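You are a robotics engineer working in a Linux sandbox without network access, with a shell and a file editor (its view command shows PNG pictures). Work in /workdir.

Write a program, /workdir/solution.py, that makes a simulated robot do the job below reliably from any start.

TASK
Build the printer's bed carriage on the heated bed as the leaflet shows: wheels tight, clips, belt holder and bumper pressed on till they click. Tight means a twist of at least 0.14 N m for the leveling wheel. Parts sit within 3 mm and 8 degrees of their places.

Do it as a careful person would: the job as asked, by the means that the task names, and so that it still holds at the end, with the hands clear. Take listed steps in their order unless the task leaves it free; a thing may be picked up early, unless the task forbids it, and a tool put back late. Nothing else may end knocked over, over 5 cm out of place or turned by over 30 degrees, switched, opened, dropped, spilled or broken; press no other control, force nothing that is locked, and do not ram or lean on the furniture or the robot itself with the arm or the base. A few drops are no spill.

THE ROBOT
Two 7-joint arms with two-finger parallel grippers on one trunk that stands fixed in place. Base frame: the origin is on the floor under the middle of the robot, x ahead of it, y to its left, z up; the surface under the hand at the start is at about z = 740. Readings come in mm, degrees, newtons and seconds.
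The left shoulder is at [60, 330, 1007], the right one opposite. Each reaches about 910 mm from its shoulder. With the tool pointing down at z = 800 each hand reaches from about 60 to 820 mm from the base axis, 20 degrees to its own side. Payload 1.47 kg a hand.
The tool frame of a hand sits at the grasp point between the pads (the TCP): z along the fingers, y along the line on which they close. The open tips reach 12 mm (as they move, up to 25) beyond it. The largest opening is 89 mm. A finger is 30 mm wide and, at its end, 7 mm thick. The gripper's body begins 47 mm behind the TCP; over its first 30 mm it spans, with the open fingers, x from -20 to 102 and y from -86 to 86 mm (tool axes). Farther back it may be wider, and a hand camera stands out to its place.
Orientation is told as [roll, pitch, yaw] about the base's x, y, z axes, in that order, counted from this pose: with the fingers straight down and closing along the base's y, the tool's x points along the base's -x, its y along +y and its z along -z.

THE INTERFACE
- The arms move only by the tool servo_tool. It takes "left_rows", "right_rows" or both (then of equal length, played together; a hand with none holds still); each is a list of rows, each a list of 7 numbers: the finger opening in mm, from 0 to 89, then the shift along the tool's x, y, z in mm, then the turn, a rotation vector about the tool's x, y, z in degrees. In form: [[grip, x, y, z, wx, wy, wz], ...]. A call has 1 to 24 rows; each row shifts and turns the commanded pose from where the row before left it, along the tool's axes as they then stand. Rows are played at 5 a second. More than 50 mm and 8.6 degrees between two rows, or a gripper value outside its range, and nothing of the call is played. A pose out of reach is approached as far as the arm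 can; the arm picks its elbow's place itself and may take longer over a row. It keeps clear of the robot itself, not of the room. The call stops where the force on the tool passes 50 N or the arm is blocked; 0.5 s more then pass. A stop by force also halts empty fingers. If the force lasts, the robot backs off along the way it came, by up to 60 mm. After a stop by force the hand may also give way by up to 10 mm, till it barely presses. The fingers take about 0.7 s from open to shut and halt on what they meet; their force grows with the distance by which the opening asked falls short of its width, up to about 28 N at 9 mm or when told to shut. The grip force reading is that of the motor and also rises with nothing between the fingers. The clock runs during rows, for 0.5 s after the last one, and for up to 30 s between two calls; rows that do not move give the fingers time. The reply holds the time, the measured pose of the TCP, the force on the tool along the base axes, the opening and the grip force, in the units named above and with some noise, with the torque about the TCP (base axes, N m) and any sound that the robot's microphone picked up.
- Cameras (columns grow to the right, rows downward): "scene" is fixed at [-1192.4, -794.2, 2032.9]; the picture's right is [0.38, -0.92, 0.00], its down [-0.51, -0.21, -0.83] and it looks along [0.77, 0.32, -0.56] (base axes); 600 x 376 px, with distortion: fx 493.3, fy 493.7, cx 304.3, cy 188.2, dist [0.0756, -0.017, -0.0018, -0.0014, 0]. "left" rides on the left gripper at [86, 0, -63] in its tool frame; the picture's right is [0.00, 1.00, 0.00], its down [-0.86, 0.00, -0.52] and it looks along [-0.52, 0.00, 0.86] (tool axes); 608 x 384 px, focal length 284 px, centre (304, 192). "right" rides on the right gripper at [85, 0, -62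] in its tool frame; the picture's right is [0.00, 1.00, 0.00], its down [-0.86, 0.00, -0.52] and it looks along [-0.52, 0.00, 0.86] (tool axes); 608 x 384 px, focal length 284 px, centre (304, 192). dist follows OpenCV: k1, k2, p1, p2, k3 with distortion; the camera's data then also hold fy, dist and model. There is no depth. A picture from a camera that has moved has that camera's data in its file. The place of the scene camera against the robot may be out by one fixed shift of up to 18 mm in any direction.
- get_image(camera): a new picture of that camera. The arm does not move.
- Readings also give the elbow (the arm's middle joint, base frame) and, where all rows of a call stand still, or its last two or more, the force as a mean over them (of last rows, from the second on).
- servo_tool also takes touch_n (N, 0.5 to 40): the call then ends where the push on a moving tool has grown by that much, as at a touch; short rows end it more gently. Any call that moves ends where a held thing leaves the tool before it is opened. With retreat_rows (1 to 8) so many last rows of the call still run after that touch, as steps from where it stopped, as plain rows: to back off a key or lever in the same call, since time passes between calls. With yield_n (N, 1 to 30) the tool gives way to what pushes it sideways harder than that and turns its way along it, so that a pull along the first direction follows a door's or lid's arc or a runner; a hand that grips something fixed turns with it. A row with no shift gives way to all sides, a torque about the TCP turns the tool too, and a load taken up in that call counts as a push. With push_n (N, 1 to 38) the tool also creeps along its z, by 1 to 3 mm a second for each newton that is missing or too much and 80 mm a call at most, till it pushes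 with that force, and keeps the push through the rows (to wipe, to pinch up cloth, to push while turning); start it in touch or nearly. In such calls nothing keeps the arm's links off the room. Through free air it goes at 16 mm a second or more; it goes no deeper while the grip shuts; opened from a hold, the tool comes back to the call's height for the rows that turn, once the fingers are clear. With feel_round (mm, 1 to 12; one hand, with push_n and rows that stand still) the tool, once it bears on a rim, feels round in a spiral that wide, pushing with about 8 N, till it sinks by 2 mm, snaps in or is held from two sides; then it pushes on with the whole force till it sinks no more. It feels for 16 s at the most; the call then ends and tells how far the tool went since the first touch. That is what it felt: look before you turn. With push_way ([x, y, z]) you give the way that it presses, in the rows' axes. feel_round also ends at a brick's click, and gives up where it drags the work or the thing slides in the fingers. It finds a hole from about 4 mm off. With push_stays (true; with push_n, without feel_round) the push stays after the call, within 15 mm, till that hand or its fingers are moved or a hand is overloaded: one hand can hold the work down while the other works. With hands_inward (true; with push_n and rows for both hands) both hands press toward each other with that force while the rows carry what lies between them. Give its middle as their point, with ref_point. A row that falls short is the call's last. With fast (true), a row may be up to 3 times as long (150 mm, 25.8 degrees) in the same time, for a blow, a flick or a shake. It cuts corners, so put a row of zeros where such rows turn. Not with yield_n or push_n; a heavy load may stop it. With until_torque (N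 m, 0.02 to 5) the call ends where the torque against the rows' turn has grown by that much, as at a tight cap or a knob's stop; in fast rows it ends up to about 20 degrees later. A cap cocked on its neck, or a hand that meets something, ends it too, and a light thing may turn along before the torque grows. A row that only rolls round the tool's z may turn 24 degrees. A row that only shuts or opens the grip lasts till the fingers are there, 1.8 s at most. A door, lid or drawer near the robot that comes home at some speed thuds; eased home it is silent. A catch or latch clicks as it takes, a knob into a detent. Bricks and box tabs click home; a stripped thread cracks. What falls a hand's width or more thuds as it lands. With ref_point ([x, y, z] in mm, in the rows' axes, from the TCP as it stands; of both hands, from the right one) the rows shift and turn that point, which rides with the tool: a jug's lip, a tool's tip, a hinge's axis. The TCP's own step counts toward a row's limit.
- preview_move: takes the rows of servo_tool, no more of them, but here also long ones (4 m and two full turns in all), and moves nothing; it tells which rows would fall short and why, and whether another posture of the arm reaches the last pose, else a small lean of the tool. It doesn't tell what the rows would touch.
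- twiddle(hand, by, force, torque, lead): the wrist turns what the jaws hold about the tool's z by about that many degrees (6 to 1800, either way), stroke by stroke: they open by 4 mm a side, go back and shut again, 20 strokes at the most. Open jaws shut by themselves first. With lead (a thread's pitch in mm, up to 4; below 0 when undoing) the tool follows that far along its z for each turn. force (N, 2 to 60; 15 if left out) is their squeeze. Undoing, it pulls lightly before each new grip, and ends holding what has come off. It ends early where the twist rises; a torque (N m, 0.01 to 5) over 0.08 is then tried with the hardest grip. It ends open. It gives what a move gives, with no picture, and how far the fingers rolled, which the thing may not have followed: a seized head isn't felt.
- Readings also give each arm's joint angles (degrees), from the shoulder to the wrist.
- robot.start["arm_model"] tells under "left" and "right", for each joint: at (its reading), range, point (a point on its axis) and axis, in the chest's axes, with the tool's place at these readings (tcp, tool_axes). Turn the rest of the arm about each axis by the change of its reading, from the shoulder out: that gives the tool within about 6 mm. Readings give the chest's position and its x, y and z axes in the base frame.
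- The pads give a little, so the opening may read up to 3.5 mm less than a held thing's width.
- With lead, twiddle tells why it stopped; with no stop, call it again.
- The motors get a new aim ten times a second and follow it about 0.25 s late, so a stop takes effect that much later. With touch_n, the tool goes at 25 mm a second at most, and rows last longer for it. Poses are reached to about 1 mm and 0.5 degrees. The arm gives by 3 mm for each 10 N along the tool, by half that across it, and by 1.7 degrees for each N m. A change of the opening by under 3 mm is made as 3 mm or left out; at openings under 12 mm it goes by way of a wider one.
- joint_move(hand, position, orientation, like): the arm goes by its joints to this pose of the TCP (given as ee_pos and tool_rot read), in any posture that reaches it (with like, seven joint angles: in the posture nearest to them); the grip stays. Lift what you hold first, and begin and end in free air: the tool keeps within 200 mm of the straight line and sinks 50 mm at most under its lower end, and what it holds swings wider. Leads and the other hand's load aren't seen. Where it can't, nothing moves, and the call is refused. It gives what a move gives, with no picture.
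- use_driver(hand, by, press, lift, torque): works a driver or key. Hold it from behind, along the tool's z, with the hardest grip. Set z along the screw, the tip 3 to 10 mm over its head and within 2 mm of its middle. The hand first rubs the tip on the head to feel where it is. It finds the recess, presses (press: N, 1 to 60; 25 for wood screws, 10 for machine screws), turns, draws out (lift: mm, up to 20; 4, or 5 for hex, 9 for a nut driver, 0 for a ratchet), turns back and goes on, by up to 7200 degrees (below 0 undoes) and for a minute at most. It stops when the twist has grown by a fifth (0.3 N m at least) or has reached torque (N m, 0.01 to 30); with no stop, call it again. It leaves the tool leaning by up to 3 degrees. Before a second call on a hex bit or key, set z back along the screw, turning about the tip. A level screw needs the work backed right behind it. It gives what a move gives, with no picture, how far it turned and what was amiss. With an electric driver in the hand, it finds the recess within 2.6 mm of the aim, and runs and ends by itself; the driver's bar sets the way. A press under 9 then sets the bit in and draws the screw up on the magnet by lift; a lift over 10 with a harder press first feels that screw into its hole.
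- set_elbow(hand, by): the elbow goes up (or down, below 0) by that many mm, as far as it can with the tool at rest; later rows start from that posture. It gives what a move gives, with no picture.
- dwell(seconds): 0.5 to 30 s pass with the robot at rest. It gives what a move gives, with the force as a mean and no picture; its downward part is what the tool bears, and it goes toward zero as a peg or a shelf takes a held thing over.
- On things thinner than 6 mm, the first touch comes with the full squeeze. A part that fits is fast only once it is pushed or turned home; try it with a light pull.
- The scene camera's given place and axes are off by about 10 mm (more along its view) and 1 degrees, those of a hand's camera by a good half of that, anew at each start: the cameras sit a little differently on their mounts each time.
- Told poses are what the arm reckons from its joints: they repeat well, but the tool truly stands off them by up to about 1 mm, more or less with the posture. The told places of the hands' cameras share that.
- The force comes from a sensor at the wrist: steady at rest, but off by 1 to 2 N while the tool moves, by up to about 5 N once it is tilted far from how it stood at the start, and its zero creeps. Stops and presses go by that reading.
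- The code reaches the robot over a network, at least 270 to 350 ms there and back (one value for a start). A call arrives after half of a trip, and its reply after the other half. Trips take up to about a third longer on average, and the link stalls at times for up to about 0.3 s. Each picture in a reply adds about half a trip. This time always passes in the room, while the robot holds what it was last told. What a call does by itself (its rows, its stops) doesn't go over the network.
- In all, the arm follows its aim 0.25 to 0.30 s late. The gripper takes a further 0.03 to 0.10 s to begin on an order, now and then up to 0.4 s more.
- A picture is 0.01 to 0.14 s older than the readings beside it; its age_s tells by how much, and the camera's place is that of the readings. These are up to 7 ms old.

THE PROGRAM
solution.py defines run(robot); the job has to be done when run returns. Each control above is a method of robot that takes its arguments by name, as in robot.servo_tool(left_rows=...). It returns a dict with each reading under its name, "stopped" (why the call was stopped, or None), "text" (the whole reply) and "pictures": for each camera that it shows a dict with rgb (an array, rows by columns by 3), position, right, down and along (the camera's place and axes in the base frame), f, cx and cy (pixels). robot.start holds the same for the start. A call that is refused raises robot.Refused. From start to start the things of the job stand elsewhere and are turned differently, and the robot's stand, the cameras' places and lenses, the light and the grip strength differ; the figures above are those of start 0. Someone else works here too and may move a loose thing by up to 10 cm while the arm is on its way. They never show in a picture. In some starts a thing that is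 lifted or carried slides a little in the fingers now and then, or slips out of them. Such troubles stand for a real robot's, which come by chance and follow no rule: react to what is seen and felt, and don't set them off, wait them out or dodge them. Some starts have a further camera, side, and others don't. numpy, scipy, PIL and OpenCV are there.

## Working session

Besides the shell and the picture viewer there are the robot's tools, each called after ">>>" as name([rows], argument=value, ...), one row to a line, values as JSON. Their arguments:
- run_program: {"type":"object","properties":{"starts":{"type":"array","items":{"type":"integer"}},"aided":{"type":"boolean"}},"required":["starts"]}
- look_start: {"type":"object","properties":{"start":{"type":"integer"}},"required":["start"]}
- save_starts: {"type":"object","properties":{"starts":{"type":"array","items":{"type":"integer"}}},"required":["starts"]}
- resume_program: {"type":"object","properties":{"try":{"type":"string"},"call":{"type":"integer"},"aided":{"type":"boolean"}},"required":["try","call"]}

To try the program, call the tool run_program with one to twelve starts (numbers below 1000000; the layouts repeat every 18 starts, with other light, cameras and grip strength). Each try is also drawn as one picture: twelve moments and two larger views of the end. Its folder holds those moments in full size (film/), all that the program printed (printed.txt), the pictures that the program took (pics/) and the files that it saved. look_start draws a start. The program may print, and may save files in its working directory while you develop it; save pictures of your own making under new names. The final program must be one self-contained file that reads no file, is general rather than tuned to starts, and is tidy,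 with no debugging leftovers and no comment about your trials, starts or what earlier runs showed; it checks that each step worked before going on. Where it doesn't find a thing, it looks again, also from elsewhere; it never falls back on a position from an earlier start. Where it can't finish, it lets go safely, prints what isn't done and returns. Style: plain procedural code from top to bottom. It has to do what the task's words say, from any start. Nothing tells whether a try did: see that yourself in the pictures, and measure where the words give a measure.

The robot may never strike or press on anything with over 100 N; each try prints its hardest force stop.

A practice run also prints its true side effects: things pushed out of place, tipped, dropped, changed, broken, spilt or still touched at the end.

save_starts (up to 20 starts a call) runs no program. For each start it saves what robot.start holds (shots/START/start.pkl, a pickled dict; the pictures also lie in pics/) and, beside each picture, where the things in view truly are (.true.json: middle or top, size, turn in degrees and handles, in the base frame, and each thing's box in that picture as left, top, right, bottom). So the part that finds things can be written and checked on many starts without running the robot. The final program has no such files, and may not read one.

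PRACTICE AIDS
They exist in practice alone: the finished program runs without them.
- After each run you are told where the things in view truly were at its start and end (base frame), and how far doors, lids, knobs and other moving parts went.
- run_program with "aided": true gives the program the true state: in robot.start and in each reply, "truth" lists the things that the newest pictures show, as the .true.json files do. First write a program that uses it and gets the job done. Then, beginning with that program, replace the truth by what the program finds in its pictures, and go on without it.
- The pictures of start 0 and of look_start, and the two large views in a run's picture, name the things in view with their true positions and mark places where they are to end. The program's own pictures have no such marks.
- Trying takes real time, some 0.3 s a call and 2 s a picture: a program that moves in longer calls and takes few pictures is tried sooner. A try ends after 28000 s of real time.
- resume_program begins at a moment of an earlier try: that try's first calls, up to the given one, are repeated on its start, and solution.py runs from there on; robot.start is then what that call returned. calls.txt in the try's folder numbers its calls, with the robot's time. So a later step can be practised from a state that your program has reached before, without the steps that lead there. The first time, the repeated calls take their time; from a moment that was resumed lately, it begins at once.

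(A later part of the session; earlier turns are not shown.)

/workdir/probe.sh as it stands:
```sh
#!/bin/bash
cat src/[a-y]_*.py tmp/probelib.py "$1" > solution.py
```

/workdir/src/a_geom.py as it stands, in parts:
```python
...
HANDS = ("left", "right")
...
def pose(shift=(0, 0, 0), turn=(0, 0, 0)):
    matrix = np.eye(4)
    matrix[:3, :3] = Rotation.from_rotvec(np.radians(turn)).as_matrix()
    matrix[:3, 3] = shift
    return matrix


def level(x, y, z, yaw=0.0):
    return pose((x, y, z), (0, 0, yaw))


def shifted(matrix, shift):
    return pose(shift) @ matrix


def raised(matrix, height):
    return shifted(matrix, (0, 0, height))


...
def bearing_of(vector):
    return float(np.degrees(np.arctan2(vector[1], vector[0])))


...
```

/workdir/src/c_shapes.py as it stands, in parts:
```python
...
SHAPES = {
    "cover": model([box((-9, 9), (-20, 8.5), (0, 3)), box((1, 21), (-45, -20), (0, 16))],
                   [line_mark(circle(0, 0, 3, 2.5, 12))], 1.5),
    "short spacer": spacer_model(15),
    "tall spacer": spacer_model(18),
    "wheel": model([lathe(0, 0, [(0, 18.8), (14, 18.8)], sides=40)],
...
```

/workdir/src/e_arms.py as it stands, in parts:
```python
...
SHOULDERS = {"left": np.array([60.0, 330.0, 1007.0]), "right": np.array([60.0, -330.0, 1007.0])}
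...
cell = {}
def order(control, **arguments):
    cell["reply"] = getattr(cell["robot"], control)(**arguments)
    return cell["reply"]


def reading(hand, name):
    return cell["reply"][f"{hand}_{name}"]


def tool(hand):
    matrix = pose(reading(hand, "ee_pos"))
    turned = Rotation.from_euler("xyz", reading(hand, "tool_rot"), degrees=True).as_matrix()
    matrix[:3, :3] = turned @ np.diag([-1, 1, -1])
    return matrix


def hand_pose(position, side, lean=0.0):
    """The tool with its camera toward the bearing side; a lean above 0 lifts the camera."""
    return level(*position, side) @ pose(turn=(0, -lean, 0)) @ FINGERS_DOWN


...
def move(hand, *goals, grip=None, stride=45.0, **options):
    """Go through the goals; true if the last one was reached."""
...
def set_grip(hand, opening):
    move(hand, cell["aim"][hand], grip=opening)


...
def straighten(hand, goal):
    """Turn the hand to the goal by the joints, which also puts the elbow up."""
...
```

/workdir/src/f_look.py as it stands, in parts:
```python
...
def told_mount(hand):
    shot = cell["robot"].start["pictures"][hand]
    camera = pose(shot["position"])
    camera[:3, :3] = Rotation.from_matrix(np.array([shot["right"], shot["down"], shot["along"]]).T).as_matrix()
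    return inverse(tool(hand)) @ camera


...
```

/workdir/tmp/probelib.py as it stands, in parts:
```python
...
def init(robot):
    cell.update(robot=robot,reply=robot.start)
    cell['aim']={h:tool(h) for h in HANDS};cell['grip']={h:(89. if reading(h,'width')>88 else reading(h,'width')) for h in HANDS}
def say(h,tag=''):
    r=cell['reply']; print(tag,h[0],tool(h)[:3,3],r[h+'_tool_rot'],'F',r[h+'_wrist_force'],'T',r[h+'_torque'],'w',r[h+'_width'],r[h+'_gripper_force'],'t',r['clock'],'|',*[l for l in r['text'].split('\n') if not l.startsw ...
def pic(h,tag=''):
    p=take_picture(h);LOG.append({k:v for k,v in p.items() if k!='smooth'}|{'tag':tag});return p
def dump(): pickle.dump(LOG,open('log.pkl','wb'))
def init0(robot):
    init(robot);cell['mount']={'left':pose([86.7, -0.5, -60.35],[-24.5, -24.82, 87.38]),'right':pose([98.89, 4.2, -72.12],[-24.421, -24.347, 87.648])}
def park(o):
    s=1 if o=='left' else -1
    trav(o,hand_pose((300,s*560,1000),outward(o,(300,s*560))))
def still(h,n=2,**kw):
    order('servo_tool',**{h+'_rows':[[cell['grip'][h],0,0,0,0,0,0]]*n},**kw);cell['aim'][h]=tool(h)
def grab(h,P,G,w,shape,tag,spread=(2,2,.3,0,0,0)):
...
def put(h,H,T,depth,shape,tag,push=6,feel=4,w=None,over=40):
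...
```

```bash
cd /workdir; cut -c1-320 runs/017_start0/printed.txt | sed 's/; the commanded pose.*//; s/the force on the tool changed by as much as was asked/TOUCH/' | head -48
```

```text
open r [355.9 -85.8 801. ] [0.3, 0.6, -160.3] F [0.0, -0.1, -0.2] T [0.01, 0.01, 0.01] w 49.6 0.0 t 325.0 |
back r [351.1 -88.5 797.8] [-0.1, -0.5, -59.9] F [0.2, 0.1, -0.4] T [0.04, -0.02, 0.02] w 50.0 0.4 t 327.1 |
   truth [([356.0, -86.0, 781.0], 159.0, 0)]
stroke r [355.8 -86.8 800.7] [-0.5, 0.3, 99.7] F [8.7, 3.0, 0.2] T [0.08, -0.16, 0.0] w 38.1 27.7 t 331.0 |
   truth [([356.0, -86.0, 782.0], -38.0, 1)]
   truth [([356.0, -85.0, 781.0], -34.0, 0)]
stroke r [355.9 -84.6 798.7] [-0.2, 0.1, 100.2] F [12.6, 7.8, -0.3] T [0.09, -0.03, 0.06] w 38.8 28.2 t 339.0 |
   truth [([356.0, -86.0, 781.0], 127.0, 0)]
   truth [([356.0, -86.0, 781.0], -172.0, 0)]
stroke r [355.9 -84.3 798.6] [-0.1, 0.4, 100.2] F [9.6, 10.6, -0.3] T [-0.04, 0.21, 0.04] w 37.6 27.9 t 347.5 |
   truth [([356.0, -86.0, 780.0], -7.0, 0)]
   truth [([356.0, -86.0, 781.0], 55.0, 0)]
stroke r [356.  -84.7 798.8] [-0.3, -0.1, 99.9] F [11.8, 8.7, -0.3] T [0.21, 0.12, 0.01] w 38.4 28.0 t 355.3 |
   truth [([356.0, -86.0, 780.0], -145.0, 0)]
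   truth [([356.0, -86.0, 780.0], -83.0, 0)]
stroke r [356.1 -84.4 798.6] [-0.1, 0.3, 100.2] F [11.6, 11.1, -1.4] T [-0.07, 0.08, 0.06] w 37.6 27.9 t 363.4 |
   truth [([356.0, -86.0, 780.0], 84.0, 0)]
   truth [([356.0, -86.0, 780.0], 132.0, 0)]
stroke r [356.2 -85.7 798.6] [-0.1, 0.3, 100.0] F [11.0, 7.5, -0.2] T [-0.08, 0.04, 0.05] w 37.6 27.7 t 371.5 |
   truth [([356.0, -86.0, 780.0], -66.0, 0)]
   truth [([356.0, -86.0, 780.0], -22.0, 0)]
stroke r [356.1 -85.3 798.6] [-0.2, 0.3, 100.0] F [11.0, 8.4, -0.4] T [-0.06, 0.16, 0.03] w 37.6 27.1 t 380.5 |
   truth [([356.0, -86.0, 779.0], 144.0, 0)]
   truth [([356.0, -86.0, 779.0], -170.0, 0)]
stroke r [356.1 -85.9 798.5] [-0.2, 0.4, 100.0] F [10.6, 7.1, -0.3] T [-0.1, 0.14, 0.04] w 37.6 27.0 t 388.5 |
   truth [([356.0, -86.0, 779.0], -6.0, 0)]
   truth [([356.0, -86.0, 779.0], 40.0, 0)]
stroke r [356.3 -85.8 798.4] [-0.2, 0.3, 100.1] F [10.3, 6.1, -0.4] T [-0.01, -0.02, 0.02] w 37.6 27.8 t 396.4 |
   truth [([356.0, -86.0, 779.0], -156.0, 0)]
   truth [([356.0, -86.0, 779.0], -105.0, 0)]
stroke r [356.  -85.3 798.3] [-0.1, 0.1, 99.9] F [11.3, 8.5, -0.4] T [-0.01, 0.0, 0.05] w 37.6 27.7 t 404.4 |
   truth [([356.0, -86.0, 778.0], 55.0, 0)]
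   truth [([356.0, -86.0, 779.0], 92.0, 0)]
stroke r [351.2 -84.2 799.1] [-0.1, 0.5, 163.2] F [-0.2, 2.9, -0.4] T [0.04, 0.07, 0.09] w 38.1 26.4 t 412.5 | stopped in row 9 (right hand): the torque grew by the amount asked
   truth [([356.0, -86.0, 778.0], -26.0, 0)]
[20.8, 1.6, 19.4, 147.4, -1.8, 30.7, 58.5]
more r [351.2 -84.1 799.1] [-0.1, 0.6, 163.0] F [-0.4, 0.9, -0.4] T [-0.01, -0.03, -0.01] w 38.1 26.3 t 414.1 | stopped in row 2 (right hand): the torque grew by the amount asked
more r [351.3 -84.  799.1] [-0.1, 0.6, 162.2] F [-0.5, 0.8, -0.3] T [-0.01, -0.04, -0.2] w 38.1 27.1 t 415.4 | stopped in row 3 (right hand): the torque grew by the amount asked
more r [351.3 -84.  799.1] [0.1, 0.5, 161.9] F [-0.1, 0.4, -0.3] T [-0.03, -0.03, -0.01] w 38.1 27.2 t 416.7 | stopped in row 3 (right hand): the torque grew by the amount asked
more r [351.3 -83.9 799.1] [0.1, 0.5, 161.3] F [-0.6, 0.9, -0.2] T [-0.04, -0.08, -0.15] w 38.1 27.1 t 418.0 | stopped in row 3 (right hand): the torque grew by the amount asked
more r [351.3 -83.9 799.1] [0.1, 0.5, 160.8] F [-0.5, 0.6, -0.4] T [-0.03, -0.04, -0.1] w 38.1 27.3 t 419.4 | stopped in row 3 (right hand): the torque grew by the amount asked
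more r [351.4 -83.8 799.1] [0.1, 0.5, 160.1] F [-0.4, 0.2, -0.4] T [0.02, -0.04, -0.15] w 38.1 27.2 t 420.6 | stopped in row 3 (right hand): the torque grew by the amount asked
more r [351.4 -83.8 799.1] [0.1, 0.5, 159.7] F [-0.3, 0.2, 0.0] T [0.0, -0.03, -0.04] w 38.1 26.1 t 422.0 | stopped in row 3 (right hand): the torque grew by the amount asked
more r [351.4 -83.7 799.1] [0.1, 0.5, 159.0] F [-0.4, 0.5, -0.3] T [0.01, -0.05, -0.16] w 38.1 26.9 t 423.3 | stopped in row 3 (right hand): the torque grew by the amount asked
   truth [([356.0, -86.0, 778.0], -31.0, 0)]
bumper seen [264.05  45.66 740.01] 0.0 0.88
grip l [264.5  45.5 769.3] [0.0, 0.0, 140.0] F [-0.5, 0.1, 0.6] T [0.0, -0.06, 0.0] w 16.0 28.1 t 451.9 |
held [-0.44  0.17 29.29] [-0.13 -0.15 29.24] [0.65 0.98 0.  ] 0.94
```

```bash
cd /workdir
cat > tmp/p8.py <<'E'
VERB=False
def tr(h,name):
    r=cell['robot'].get_image(camera=h);print('   truth',[ (t['centre'],t['yaw'],t['tilt']) for t in r['truth'] if name in t['name'] and t['centre'][2]>760])
def roll(h,by,g,dz=0,**kw):
    n=int(np.ceil(abs(by)/23));order('servo_tool',**{h+'_rows':[[g,0,0,0,0,0,0]]+[[g,0,0,dz/n,0,0,by/n]]*n},**kw)
def run(robot):
    init0(robot);h='right';cell['grip'][h]=0;bed=level(441.5,-.3,749);PL=bed@level(0,0,22)
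    still(h,6,yield_n=1);say(h,'yield')
    set_grip(h,50);say(h,'open')
    roll(h,-100,50);say(h,'back');tr(h,'wheel')
    for k in range(12):
        roll(h,200,0,until_torque=0.1);st=cell['reply']['stopped'];say(h,'stroke')
        if st: break
        if k<2: still(h,6,yield_n=1);say(h,'yield')
        roll(h,-200,50)
    tr(h,'wheel')
    if st:
      for t in range(24):
        order('servo_tool',right_rows=[[0,0,0,0,0,0,2 if t<12 else 5]]+[[0,0,0,0,0,0,0]]*2);print(reading(h,'tool_rot')[2],reading(h,'torque')[2],reading(h,'wrist_force'),reading(h,'width'),'crack' in cell['reply']['text'])
        if t%6==5: tr(h,'wheel')
        if 'crack' in cell['reply']['text']: break
    cell['aim'][h]=tool(h);set_grip(h,50);move(h,raised(tool(h),40));tr(h,'wheel')
    park(h);h='left'
    for n,P,G,w,T,d in(('bumper',level(264,46,740),hand_pose((0,0,29),-40),16,PL@level(-85,0,0),8),('holder',level(406,400,740,7),hand_pose((0,0,29),0),30,PL,6)):
        H,H2=grab(h,P,G,w,SHAPES[n],n,(2,2,.3,0,0,3*(n=='holder')))
        put(h,H,T,d,SHAPES[n],n,push=4,feel=0)
        if (tool(h)@H)[2,3]-T[2,3]>4: still(h,push_n=6,feel_round=4);say(h,'feel')
        for f in(10,15,20,25,30,38):
            still(h,6,push_n=f);say(h,'push%d'%f)
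            if 'heard' in cell['reply']['text']: break
        set_grip(h,w+14);say(h,'open');move(h,raised(tool(h),50));pic(h,n+' done');tr(h,n)
    dump()
E
./probe.sh tmp/p8.py
```

```text
(no output)
```

>>> resume_program(try="014_start0", call=165, aided=true)

```text
start 0: the program ran to its end; ended at 534 s after 113 calls; force stops 0; side effects: none; picture: runs/018_start0/film.png
truly, at the start (base frame, mm): terminal cover middle [263.0, -34.0, 748.0], turned -152.0 degrees; short spacer middle [501.0, -194.0, 747.0], turned -107.0 degrees; tall spacer middle [427.0, -281.0, 749.0], turned -71.0 degrees; tall spacer middle [644.0, -305.0, 749.0], turned 82.0 degrees; carriage plate middle [410.0, 240.0, 770.0], turned -92.0 degrees; linear bearing middle [285.0, -374.0, 747.0], turned 37.0 degrees; linear bearing middle [584.0, -239.0, 747.0], turned -135.0 degrees; leveling wheel middle [539.0, -310.0, 747.0], turned 106.0 degrees; leveling wheel middle [392.0, -393.0, 747.0], turned 126.0 degrees; leveling wheel middle [527.0, -381.0, 747.0], turned 21.0 degrees; leveling wheel middle [405.0, -501.0, 747.0], turned -169.0 degrees; bearing clip middle [270.0, 158.0, 748.0], turned -13.0 degrees; bearing clip middle [279.0, -108.0, 748.0], turned 129.0 degrees; bearing clip middle [519.0, -257.0, 748.0], turned -179.0 degrees; end bumper middle [264.0, 46.0, 749.0], turned 84.0 degrees; heated bed middle [442.0, 0.0, 761.0], turned -90.0 degrees
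truly, at the end (base frame, mm): tall spacer middle [356.0, -86.0, 758.0], turned 77.0 degrees; tall spacer middle [357.0, 84.0, 758.0], turned -40.0 degrees; carriage plate middle [441.0, -1.0, 773.0], turned -90.0 degrees; linear bearing middle [285.0, -374.0, 747.0], turned 37.0 degrees; linear bearing middle [275.0, -180.0, 747.0], turned -79.0 degrees; leveling wheel middle [539.0, -310.0, 747.0], turned 106.0 degrees; leveling wheel middle [356.0, -86.0, 778.0], turned 39.0 degrees; leveling wheel middle [527.0, -381.0, 747.0], turned 21.0 degrees; leveling wheel middle [405.0, -501.0, 747.0], turned -169.0 degrees; bearing clip middle [270.0, 158.0, 748.0], turned -13.0 degrees; bearing clip middle [279.0, -108.0, 748.0], turned 129.0 degrees; bearing clip middle [519.0, -257.0, 748.0], turned -179.0 degrees; belt holder middle [441.0, -1.0, 782.0], turned 90.0 degrees; end bumper middle [356.0, -1.0, 780.0], turned 84.0 degrees; heated bed middle [441.0, -1.0, 761.0], turned -90.0 degrees; carriage rest middle [410.0, 240.0, 752.0], turned -92.0 degrees
.93  6.5 ]
feel l [355.2  -1.9 801.1] [-0.4, 0.2, 140.1] F [-1.0, 0.0, 1.1] T [0.02, -0.11, 0.0] w 16.0 27.8 t 472.8 | the left tool went since the first touch: [-1.7, -1.7, 0.1] stopped in row 2 (left hand): it sank and bears again, or is held from two sides; the commanded pose is now the measured one
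push10 l [355.7  -2.  800.9] [-0.4, 0.3, 140.2] F [-3.6, 3.2, 9.6] T [0.08, 0.0, -0.01] w 16.0 27.5 t 474.9 |
push15 l [355.7  -2.1 801. ] [-0.4, 0.2, 140.2] F [-5.7, 5.5, 16.1] T [0.16, 0.06, 0.0] w 16.0 28.1 t 477.1 |
push20 l [355.4  -2.  800. ] [-0.4, 0.3, 140.2] F [-7.2, 7.0, 19.0] T [0.14, 0.06, 0.01] w 16.0 27.5 t 479.2 | heard: snap
open l [355.4  -1.7 800. ] [-0.4, 0.3, 140.2] F [-0.9, 0.1, 0.9] T [-0.02, -0.11, 0.01] w 29.9 0.1 t 481.3 |
   truth [([356.0, -1.0, 780.0], 84.0, 0)]
holder seen [405.98 400.07 740.06] 6.7 0.66
grip l [406.1 399.6 769.6] [-0.1, 0.0, -173.6] F [-0.9, 0.3, 0.9] T [-0.05, -0.12, 0.0] w 29.9 28.3 t 496.6 |
held [-0.06 -0.42 29.54] [-0.12 -0.09 29.33] [-0.06 -2.11 -0.18] 0.69
holder above [-1.28  0.91  8.3 ] [ 0.27 -1.09 -0.53] 0.52
holder in l [441.6  -0.  807.4] [-0.3, -0.4, 179.5] F [-1.0, 0.2, 1.3] T [0.0, -0.11, 0.0] w 29.9 27.7 t 510.7 | stopped in row 5 (left hand): the force on the tool changed by as much as was asked; the commanded pose now lies on the row's line, as far along as the tool got
   left [-0.17  0.88  6.86]
feel l [439.8  -1.8 801.8] [0.0, 0.1, 179.6] F [-0.3, 0.7, 2.2] T [-0.05, -0.12, 0.0] w 29.9 27.7 t 516.0 | the left tool went since the first touch: [-2.0, -1.6, -5.7] stopped in row 2 (left hand): it sank and bears again, or is held from two sides; the commanded pose is now the measured one
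push10 l [440.5  -2.4 801.9] [0.0, 0.1, 179.6] F [-3.6, 3.2, 9.2] T [0.04, -0.06, 0.01] w 29.9 28.0 t 518.2 |
push15 l [440.6  -2.5 801.8] [0.0, 0.2, 179.7] F [-4.6, 5.5, 14.7] T [0.08, -0.05, 0.0] w 29.9 28.3 t 520.3 |
push20 l [440.7  -2.4 801.7] [0.1, 0.3, 179.7] F [-5.6, 5.8, 19.6] T [0.11, 0.0, 0.01] w 29.9 28.6 t 522.4 |
push25 l [440.9  -2.4 801.6] [0.1, 0.3, 179.7] F [-7.3, 7.3, 23.7] T [0.16, 0.05, 0.03] w 29.9 27.4 t 524.5 |
push30 l [441.4  -2.5 801. ] [0.1, 0.4, 179.7] F [-9.5, 9.2, 29.3] T [0.19, 0.05, 0.04] w 29.9 27.6 t 526.5 |
push38 l [442.3  -2.2 796.1] [0.1, 0.2, 179.8] F [-12.1, 12.9, 39.4] T [0.3, 0.25, 0.03] w 29.9 27.5 t 528.7 | heard: snap
open l [441.7  -0.6 795.6] [-0.1, 0.1, 179.8] F [-0.6, 2.2, 0.2] T [0.03, -0.12, 0.02] w 44.0 0.0 t 530.9 |
   truth [([441.0, -1.0, 782.0], 90.0, 0)]
```

```bash
cd /workdir; cut -c1-260 runs/018_start0/printed.txt | sed 's/; the commanded pose.*//; s/the force on the tool changed by as much as was asked/TOUCH/' | sed '/^bumper seen/,$d'
```

```text
yield r [355.9 -85.8 801.1] [0.3, 0.6, -160.3] F [7.4, 4.7, 3.4] T [0.06, -0.09, 0.02] w 37.6 28.0 t 325.4 |
open r [355.9 -85.8 801. ] [0.3, 0.6, -160.3] F [0.0, -0.2, -0.2] T [0.02, 0.01, 0.02] w 49.6 0.1 t 327.1 |
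back r [351.1 -88.9 798. ] [0.0, -0.4, -60.1] F [1.5, 0.9, -1.0] T [0.0, -0.05, 0.0] w 50.0 0.5 t 329.2 |
   truth [([356.0, -86.0, 782.0], 147.0, 0)]
stroke r [356.1 -85.4 799.4] [-0.4, 0.1, 99.7] F [10.2, 5.7, -0.7] T [0.08, -0.05, 0.04] w 38.8 28.1 t 333.1 |
yield r [353.7 -87.6 797.1] [0.2, 0.4, 99.6] F [-0.3, -0.3, -0.3] T [0.03, -0.04, 0.02] w 49.6 0.1 t 335.4 |
stroke r [356.5 -85.3 797.4] [0.1, 0.3, 99.7] F [5.2, 4.1, -0.4] T [-0.03, 0.1, 0.04] w 38.4 27.5 t 341.4 |
yield r [355.5 -86.5 796.1] [0.1, 0.2, 99.7] F [-0.1, -0.2, -0.6] T [0.02, 0.0, 0.01] w 50.3 0.2 t 343.8 |
stroke r [356.2 -85.3 795.8] [-0.1, 0.2, 99.7] F [2.9, 3.6, -0.3] T [0.24, -0.09, 0.04] w 37.2 27.8 t 350.7 |
stroke r [356.3 -85.  795.7] [0.0, 0.2, 99.6] F [2.2, 3.2, -0.1] T [0.04, 0.0, 0.04] w 38.4 27.8 t 358.2 |
stroke r [356.3 -85.1 795.6] [0.0, 0.2, 99.5] F [2.2, 3.2, -0.2] T [0.04, 0.06, 0.04] w 38.4 27.8 t 366.1 |
stroke r [356.5 -85.8 796. ] [-0.2, -0.1, 99.6] F [2.4, 0.5, -0.2] T [0.26, -0.2, 0.05] w 37.6 27.8 t 373.5 |
stroke r [356.3 -85.2 795.7] [0.1, 0.3, 99.5] F [2.8, 1.4, -0.3] T [0.06, -0.21, 0.02] w 38.4 27.7 t 380.6 |
stroke r [355.6 -85.5 796.4] [0.1, -0.1, 171.8] F [-0.1, 1.1, 0.2] T [-0.09, -0.11, -0.1] w 38.4 27.9 t 386.7 | stopped in row 9 (right hand): the torque grew by the amount asked
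   truth [([356.0, -86.0, 778.0], 60.0, 0)]
170.0 0.12 [-0.2, 1.0, -0.5] 38.4 False
167.9 0.12 [-0.1, 1.1, -0.5] 38.4 False
166.1 0.15 [-0.4, 0.9, -0.2] 38.4 False
164.2 0.13 [-0.1, 1.2, -0.5] 38.4 False
162.2 0.16 [0.0, 1.2, -0.4] 38.4 False
160.5 0.17 [-0.3, 0.3, -0.5] 38.4 False
   truth [([356.0, -86.0, 778.0], 49.0, 0)]
158.5 0.18 [-0.2, 0.5, -0.5] 38.4 False
156.1 0.19 [-0.3, 0.0, 0.1] 38.1 False
154.5 0.25 [-0.2, 0.0, -0.4] 38.1 False
152.4 0.19 [-0.4, 0.1, -0.3] 38.1 False
150.4 0.22 [-0.4, -0.3, -0.1] 37.6 False
148.5 0.22 [-1.2, 2.4, -0.4] 37.6 False
   truth [([356.0, -86.0, 778.0], 41.0, 0)]
144.2 0.67 [-0.5, 2.6, -0.7] 37.6 False
139.3 0.69 [-1.4, 4.2, -0.4] 38.1 False
133.8 0.56 [0.9, 3.3, -0.6] 38.4 False
128.5 0.44 [1.4, 1.7, -0.3] 38.8 False
123.7 0.37 [1.0, 3.0, -0.3] 38.4 False
118.2 0.23 [1.5, 3.0, -0.1] 38.1 False
   truth [([356.0, -85.0, 778.0], 39.0, 0)]
114.1 0.55 [2.4, 1.6, -0.5] 37.6 False
109.4 0.69 [2.4, 3.8, -0.1] 38.1 False
103.9 0.54 [1.8, 1.5, -0.5] 38.4 False
98.8 0.47 [2.5, 1.9, -0.2] 38.8 False
93.6 0.35 [2.6, 1.4, -0.2] 38.4 False
88.4 0.22 [2.8, 1.1, -0.4] 38.1 False
   truth [([356.0, -85.0, 778.0], 39.0, 0)]
   truth [([356.0, -85.0, 778.0], 39.0, 0)]
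```

```bash
cd /workdir
cat > tmp/p9.py <<'E'
VERB=False
def run(robot):
    init(robot);cell['mount']={h:told_mount(h) for h in HANDS};T={}
    def shot(h,tag):
        pic(h,tag)
        for t in cell['truth']: T[(t['name'],tuple(t['centre']))]=t
    gi=robot.get_image
    class R:
        def __getattr__(s,k): return getattr(robot,k)
        def get_image(s,**kw):
            r=gi(**kw);cell['truth']=r['truth'];return r
    cell['robot']=R()
    for t in robot.start['truth']: T[(t['name'],tuple(t['centre']))]=t
    for h in HANDS:
        p=tool(h)[:3,3];g=hand_pose((min(p[0],450),np.sign(SHOULDERS[h][1])*max(abs(p[1]),0),max(p[2],1030)),bearing_of(tool(h)[:3,0]))
    for h in HANDS:
        s=np.sign(SHOULDERS[h][1]);p=np.array([380,s*430,1000])
        move(h,pose(p-tool(h)[:3,3])@tool(h));straighten(h,hand_pose(p,0))
    for h in HANDS:
        s=np.sign(SHOULDERS[h][1])
        for x,y,lean in((420,430,31),(520,430,52),(480,120,52),(420,120,31)):
            g=hand_pose((0,0,0),0,lean);g=shifted(g,np.array([x,s*y,1070])-(g@cell['mount'][h])[:3,3])
            if not move(h,g): say(h,'FAIL')
            shot(h,'survey')
        move(h,hand_pose((330,s*500,1000),0))
    pickle.dump(list(T.values()),open('truth.pkl','wb'));dump()
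E
./probe.sh tmp/p9.py
```

```text
(no output)
```

>>> run_program(starts=[1,2,3], aided=true)

```text
start 1: the program ran to its end; ended at 48 s after 23 calls; force stops 0; side effects: none; picture: runs/019_start1/film.png
truly, at the start (base frame, mm): terminal cover middle [344.0, -149.0, 748.0], turned -96.0 degrees; short spacer middle [485.0, -263.0, 747.0], turned -151.0 degrees; tall spacer middle [673.0, -203.0, 749.0], turned -178.0 degrees; tall spacer middle [467.0, -302.0, 749.0], turned -14.0 degrees; tall spacer middle [540.0, -277.0, 749.0], turned -144.0 degrees; carriage plate middle [567.0, 226.0, 770.0], turned -92.0 degrees; linear bearing middle [357.0, -329.0, 747.0], turned 46.0 degrees; linear bearing middle [713.0, -360.0, 747.0], turned -109.0 degrees; linear bearing middle [554.0, -328.0, 747.0], turned -23.0 degrees; leveling wheel middle [577.0, -560.0, 747.0], turned -148.0 degrees; leveling wheel middle [437.0, -442.0, 747.0], turned -40.0 degrees; leveling wheel middle [598.0, -454.0, 747.0], turned 27.0 degrees; leveling wheel middle [327.0, -459.0, 747.0], turned 11.0 degrees; bearing clip middle [331.0, -212.0, 748.0], turned -75.0 degrees; bearing clip middle [602.0, -240.0, 748.0], turned -150.0 degrees; bearing clip middle [338.0, -281.0, 748.0], turned -151.0 degrees
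truly, at the end (base frame, mm): terminal cover middle [344.0, -149.0, 748.0], turned -96.0 degrees; short spacer middle [485.0, -263.0, 747.0], turned -151.0 degrees; tall spacer middle [673.0, -203.0, 749.0], turned -178.0 degrees; tall spacer middle [467.0, -302.0, 749.0], turned -14.0 degrees; tall spacer middle [540.0, -277.0, 749.0], turned -144.0 degrees; carriage plate middle [567.0, 226.0, 770.0], turned -92.0 degrees; linear bearing middle [357.0, -329.0, 747.0], turned 46.0 degrees; linear bearing middle [713.0, -360.0, 747.0], turned -109.0 degrees; linear bearing middle [554.0, -328.0, 747.0], turned -23.0 degrees; leveling wheel middle [577.0, -560.0, 747.0], turned -148.0 degrees; leveling wheel middle [437.0, -442.0, 747.0], turned -40.0 degrees; leveling wheel middle [598.0, -454.0, 747.0], turned 27.0 degrees; leveling wheel middle [327.0, -459.0, 747.0], turned 11.0 degrees; bearing clip middle [331.0, -212.0, 748.0], turned -75.0 degrees; bearing clip middle [602.0, -240.0, 748.0], turned -150.0 degrees; bearing clip middle [338.0, -281.0, 748.0], turned -151.0 degrees

start 2: the program ran to its end; ended at 59 s after 24 calls; force stops 0; side effects: none; picture: runs/019_start2/film.png
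truly, at the start (base frame, mm): terminal cover middle [428.0, 174.0, 748.0], turned -157.0 degrees; short spacer middle [433.0, -181.0, 747.0], turned -42.0 degrees; tall spacer middle [727.0, -226.0, 749.0], turned 102.0 degrees; tall spacer middle [679.0, -238.0, 749.0], turned 18.0 degrees; tall spacer middle [800.0, -430.0, 749.0], turned -149.0 degrees; carriage plate middle [658.0, 246.0, 770.0], turned -107.0 degrees; linear bearing middle [768.0, -124.0, 747.0], turned 63.0 degrees; linear bearing middle [650.0, -360.0, 747.0], turned -67.0 degrees; linear bearing middle [581.0, -372.0, 747.0], turned -160.0 degrees; leveling wheel middle [385.0, -171.0, 747.0], turned -89.0 degrees; leveling wheel middle [703.0, -501.0, 747.0], turned 141.0 degrees; leveling wheel middle [642.0, -421.0, 747.0], turned 122.0 degrees; leveling wheel middle [789.0, -231.0, 747.0], turned 136.0 degrees; bearing clip middle [432.0, -451.0, 748.0], turned 117.0 degrees; bearing clip middle [431.0, -258.0, 748.0], turned -54.0 degrees; bearing clip middle [526.0, -523.0, 748.0], turned 12.0 degrees
truly, at the end (base frame, mm): terminal cover middle [428.0, 174.0, 748.0], turned -157.0 degrees; short spacer middle [433.0, -181.0, 747.0], turned -42.0 degrees; tall spacer middle [727.0, -226.0, 749.0], turned 102.0 degrees; tall spacer middle [679.0, -238.0, 749.0], turned 18.0 degrees; tall spacer middle [800.0, -430.0, 749.0], turned -149.0 degrees; carriage plate middle [658.0, 246.0, 770.0], turned -107.0 degrees; linear bearing middle [768.0, -124.0, 747.0], turned 63.0 degrees; linear bearing middle [650.0, -360.0, 747.0], turned -67.0 degrees; linear bearing middle [581.0, -372.0, 747.0], turned -160.0 degrees; leveling wheel middle [385.0, -171.0, 747.0], turned -89.0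 degrees; leveling wheel middle [703.0, -501.0, 747.0], turned 141.0 degrees; leveling wheel middle [642.0, -421.0, 747.0], turned 122.0 degrees; leveling wheel middle [789.0, -231.0, 747.0], turned 136.0 degrees; bearing clip middle [432.0, -451.0, 748.0], turned 117.0 degrees; bearing clip middle [431.0, -258.0, 748.0], turned -54.0 degrees; bearing clip middle [526.0, -523.0, 748.0], turned 12.0 degrees

start 3: the program ran to its end; ended at 58 s after 24 calls; force stops 0; side effects: none; picture: runs/019_start3/film.png
truly, at the start (base frame, mm): terminal cover middle [533.0, 405.0, 748.0], turned -12.0 degrees; short spacer middle [762.0, -407.0, 747.0], turned 150.0 degrees; tall spacer middle [444.0, 52.0, 749.0], turned -143.0 degrees; tall spacer middle [808.0, -366.0, 749.0], turned 98.0 degrees; tall spacer middle [702.0, -89.0, 749.0], turned -14.0 degrees; carriage plate middle [696.0, 352.0, 770.0], turned -105.0 degrees; linear bearing middle [430.0, 177.0, 747.0], turned -49.0 degrees; linear bearing middle [773.0, -83.0, 747.0], turned 49.0 degrees; linear bearing middle [463.0, 120.0, 747.0], turned -86.0 degrees; leveling wheel middle [445.0, -236.0, 747.0], turned 53.0 degrees; leveling wheel middle [647.0, -106.0, 747.0], turned 110.0 degrees; leveling wheel middle [648.0, -184.0, 747.0], turned 39.0 degrees; leveling wheel middle [688.0, -259.0, 747.0], turned -53.0 degrees; bearing clip middle [476.0, -70.0, 748.0], turned -43.0 degrees; bearing clip middle [745.0, -133.0, 748.0], turned -57.0 degrees; bearing clip middle [543.0, -371.0, 748.0], turned 135.0 degrees
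truly, at the end (base frame, mm): terminal cover middle [533.0, 405.0, 748.0], turned -12.0 degrees; short spacer middle [762.0, -407.0, 747.0], turned 150.0 degrees; tall spacer middle [444.0, 52.0, 749.0], turned -143.0 degrees; tall spacer middle [808.0, -366.0, 749.0], turned 98.0 degrees; carriage plate middle [696.0, 352.0, 770.0], turned -105.0 degrees; linear bearing middle [430.0, 177.0, 747.0], turned -49.0 degrees; linear bearing middle [773.0, -83.0, 747.0], turned 49.0 degrees; linear bearing middle [463.0, 120.0, 747.0], turned -86.0 degrees; leveling wheel middle [445.0, -236.0, 747.0], turned 53.0 degrees; leveling wheel middle [647.0, -106.0, 747.0], turned 110.0 degrees; leveling wheel middle [648.0, -184.0, 747.0], turned 39.0 degrees; leveling wheel middle [688.0, -259.0, 747.0], turned -53.0 degrees; bearing clip middle [476.0, -70.0, 748.0], turned -43.0 degrees; bearing clip middle [745.0, -133.0, 748.0], turned -57.0 degrees; bearing clip middle [543.0, -371.0, 748.0], turned 135.0 degrees; belt holder middle [439.0, 384.0, 750.0], turned 7.0 degrees
```

```bash
cd /workdir; ls runs; cat runs/019*/printed.txt | cut -c1-300
```

```text
002_start1
003_start0
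004_start0
005_start0
006_start2
007_start0
007_start2
007_start5
008_start0
009_start0
010_start0
011_start0
012_start0
013_start0
014_start0
015_start0
016_start0
017_start0
018_start0
019_start1
019_start2
019_start3
```

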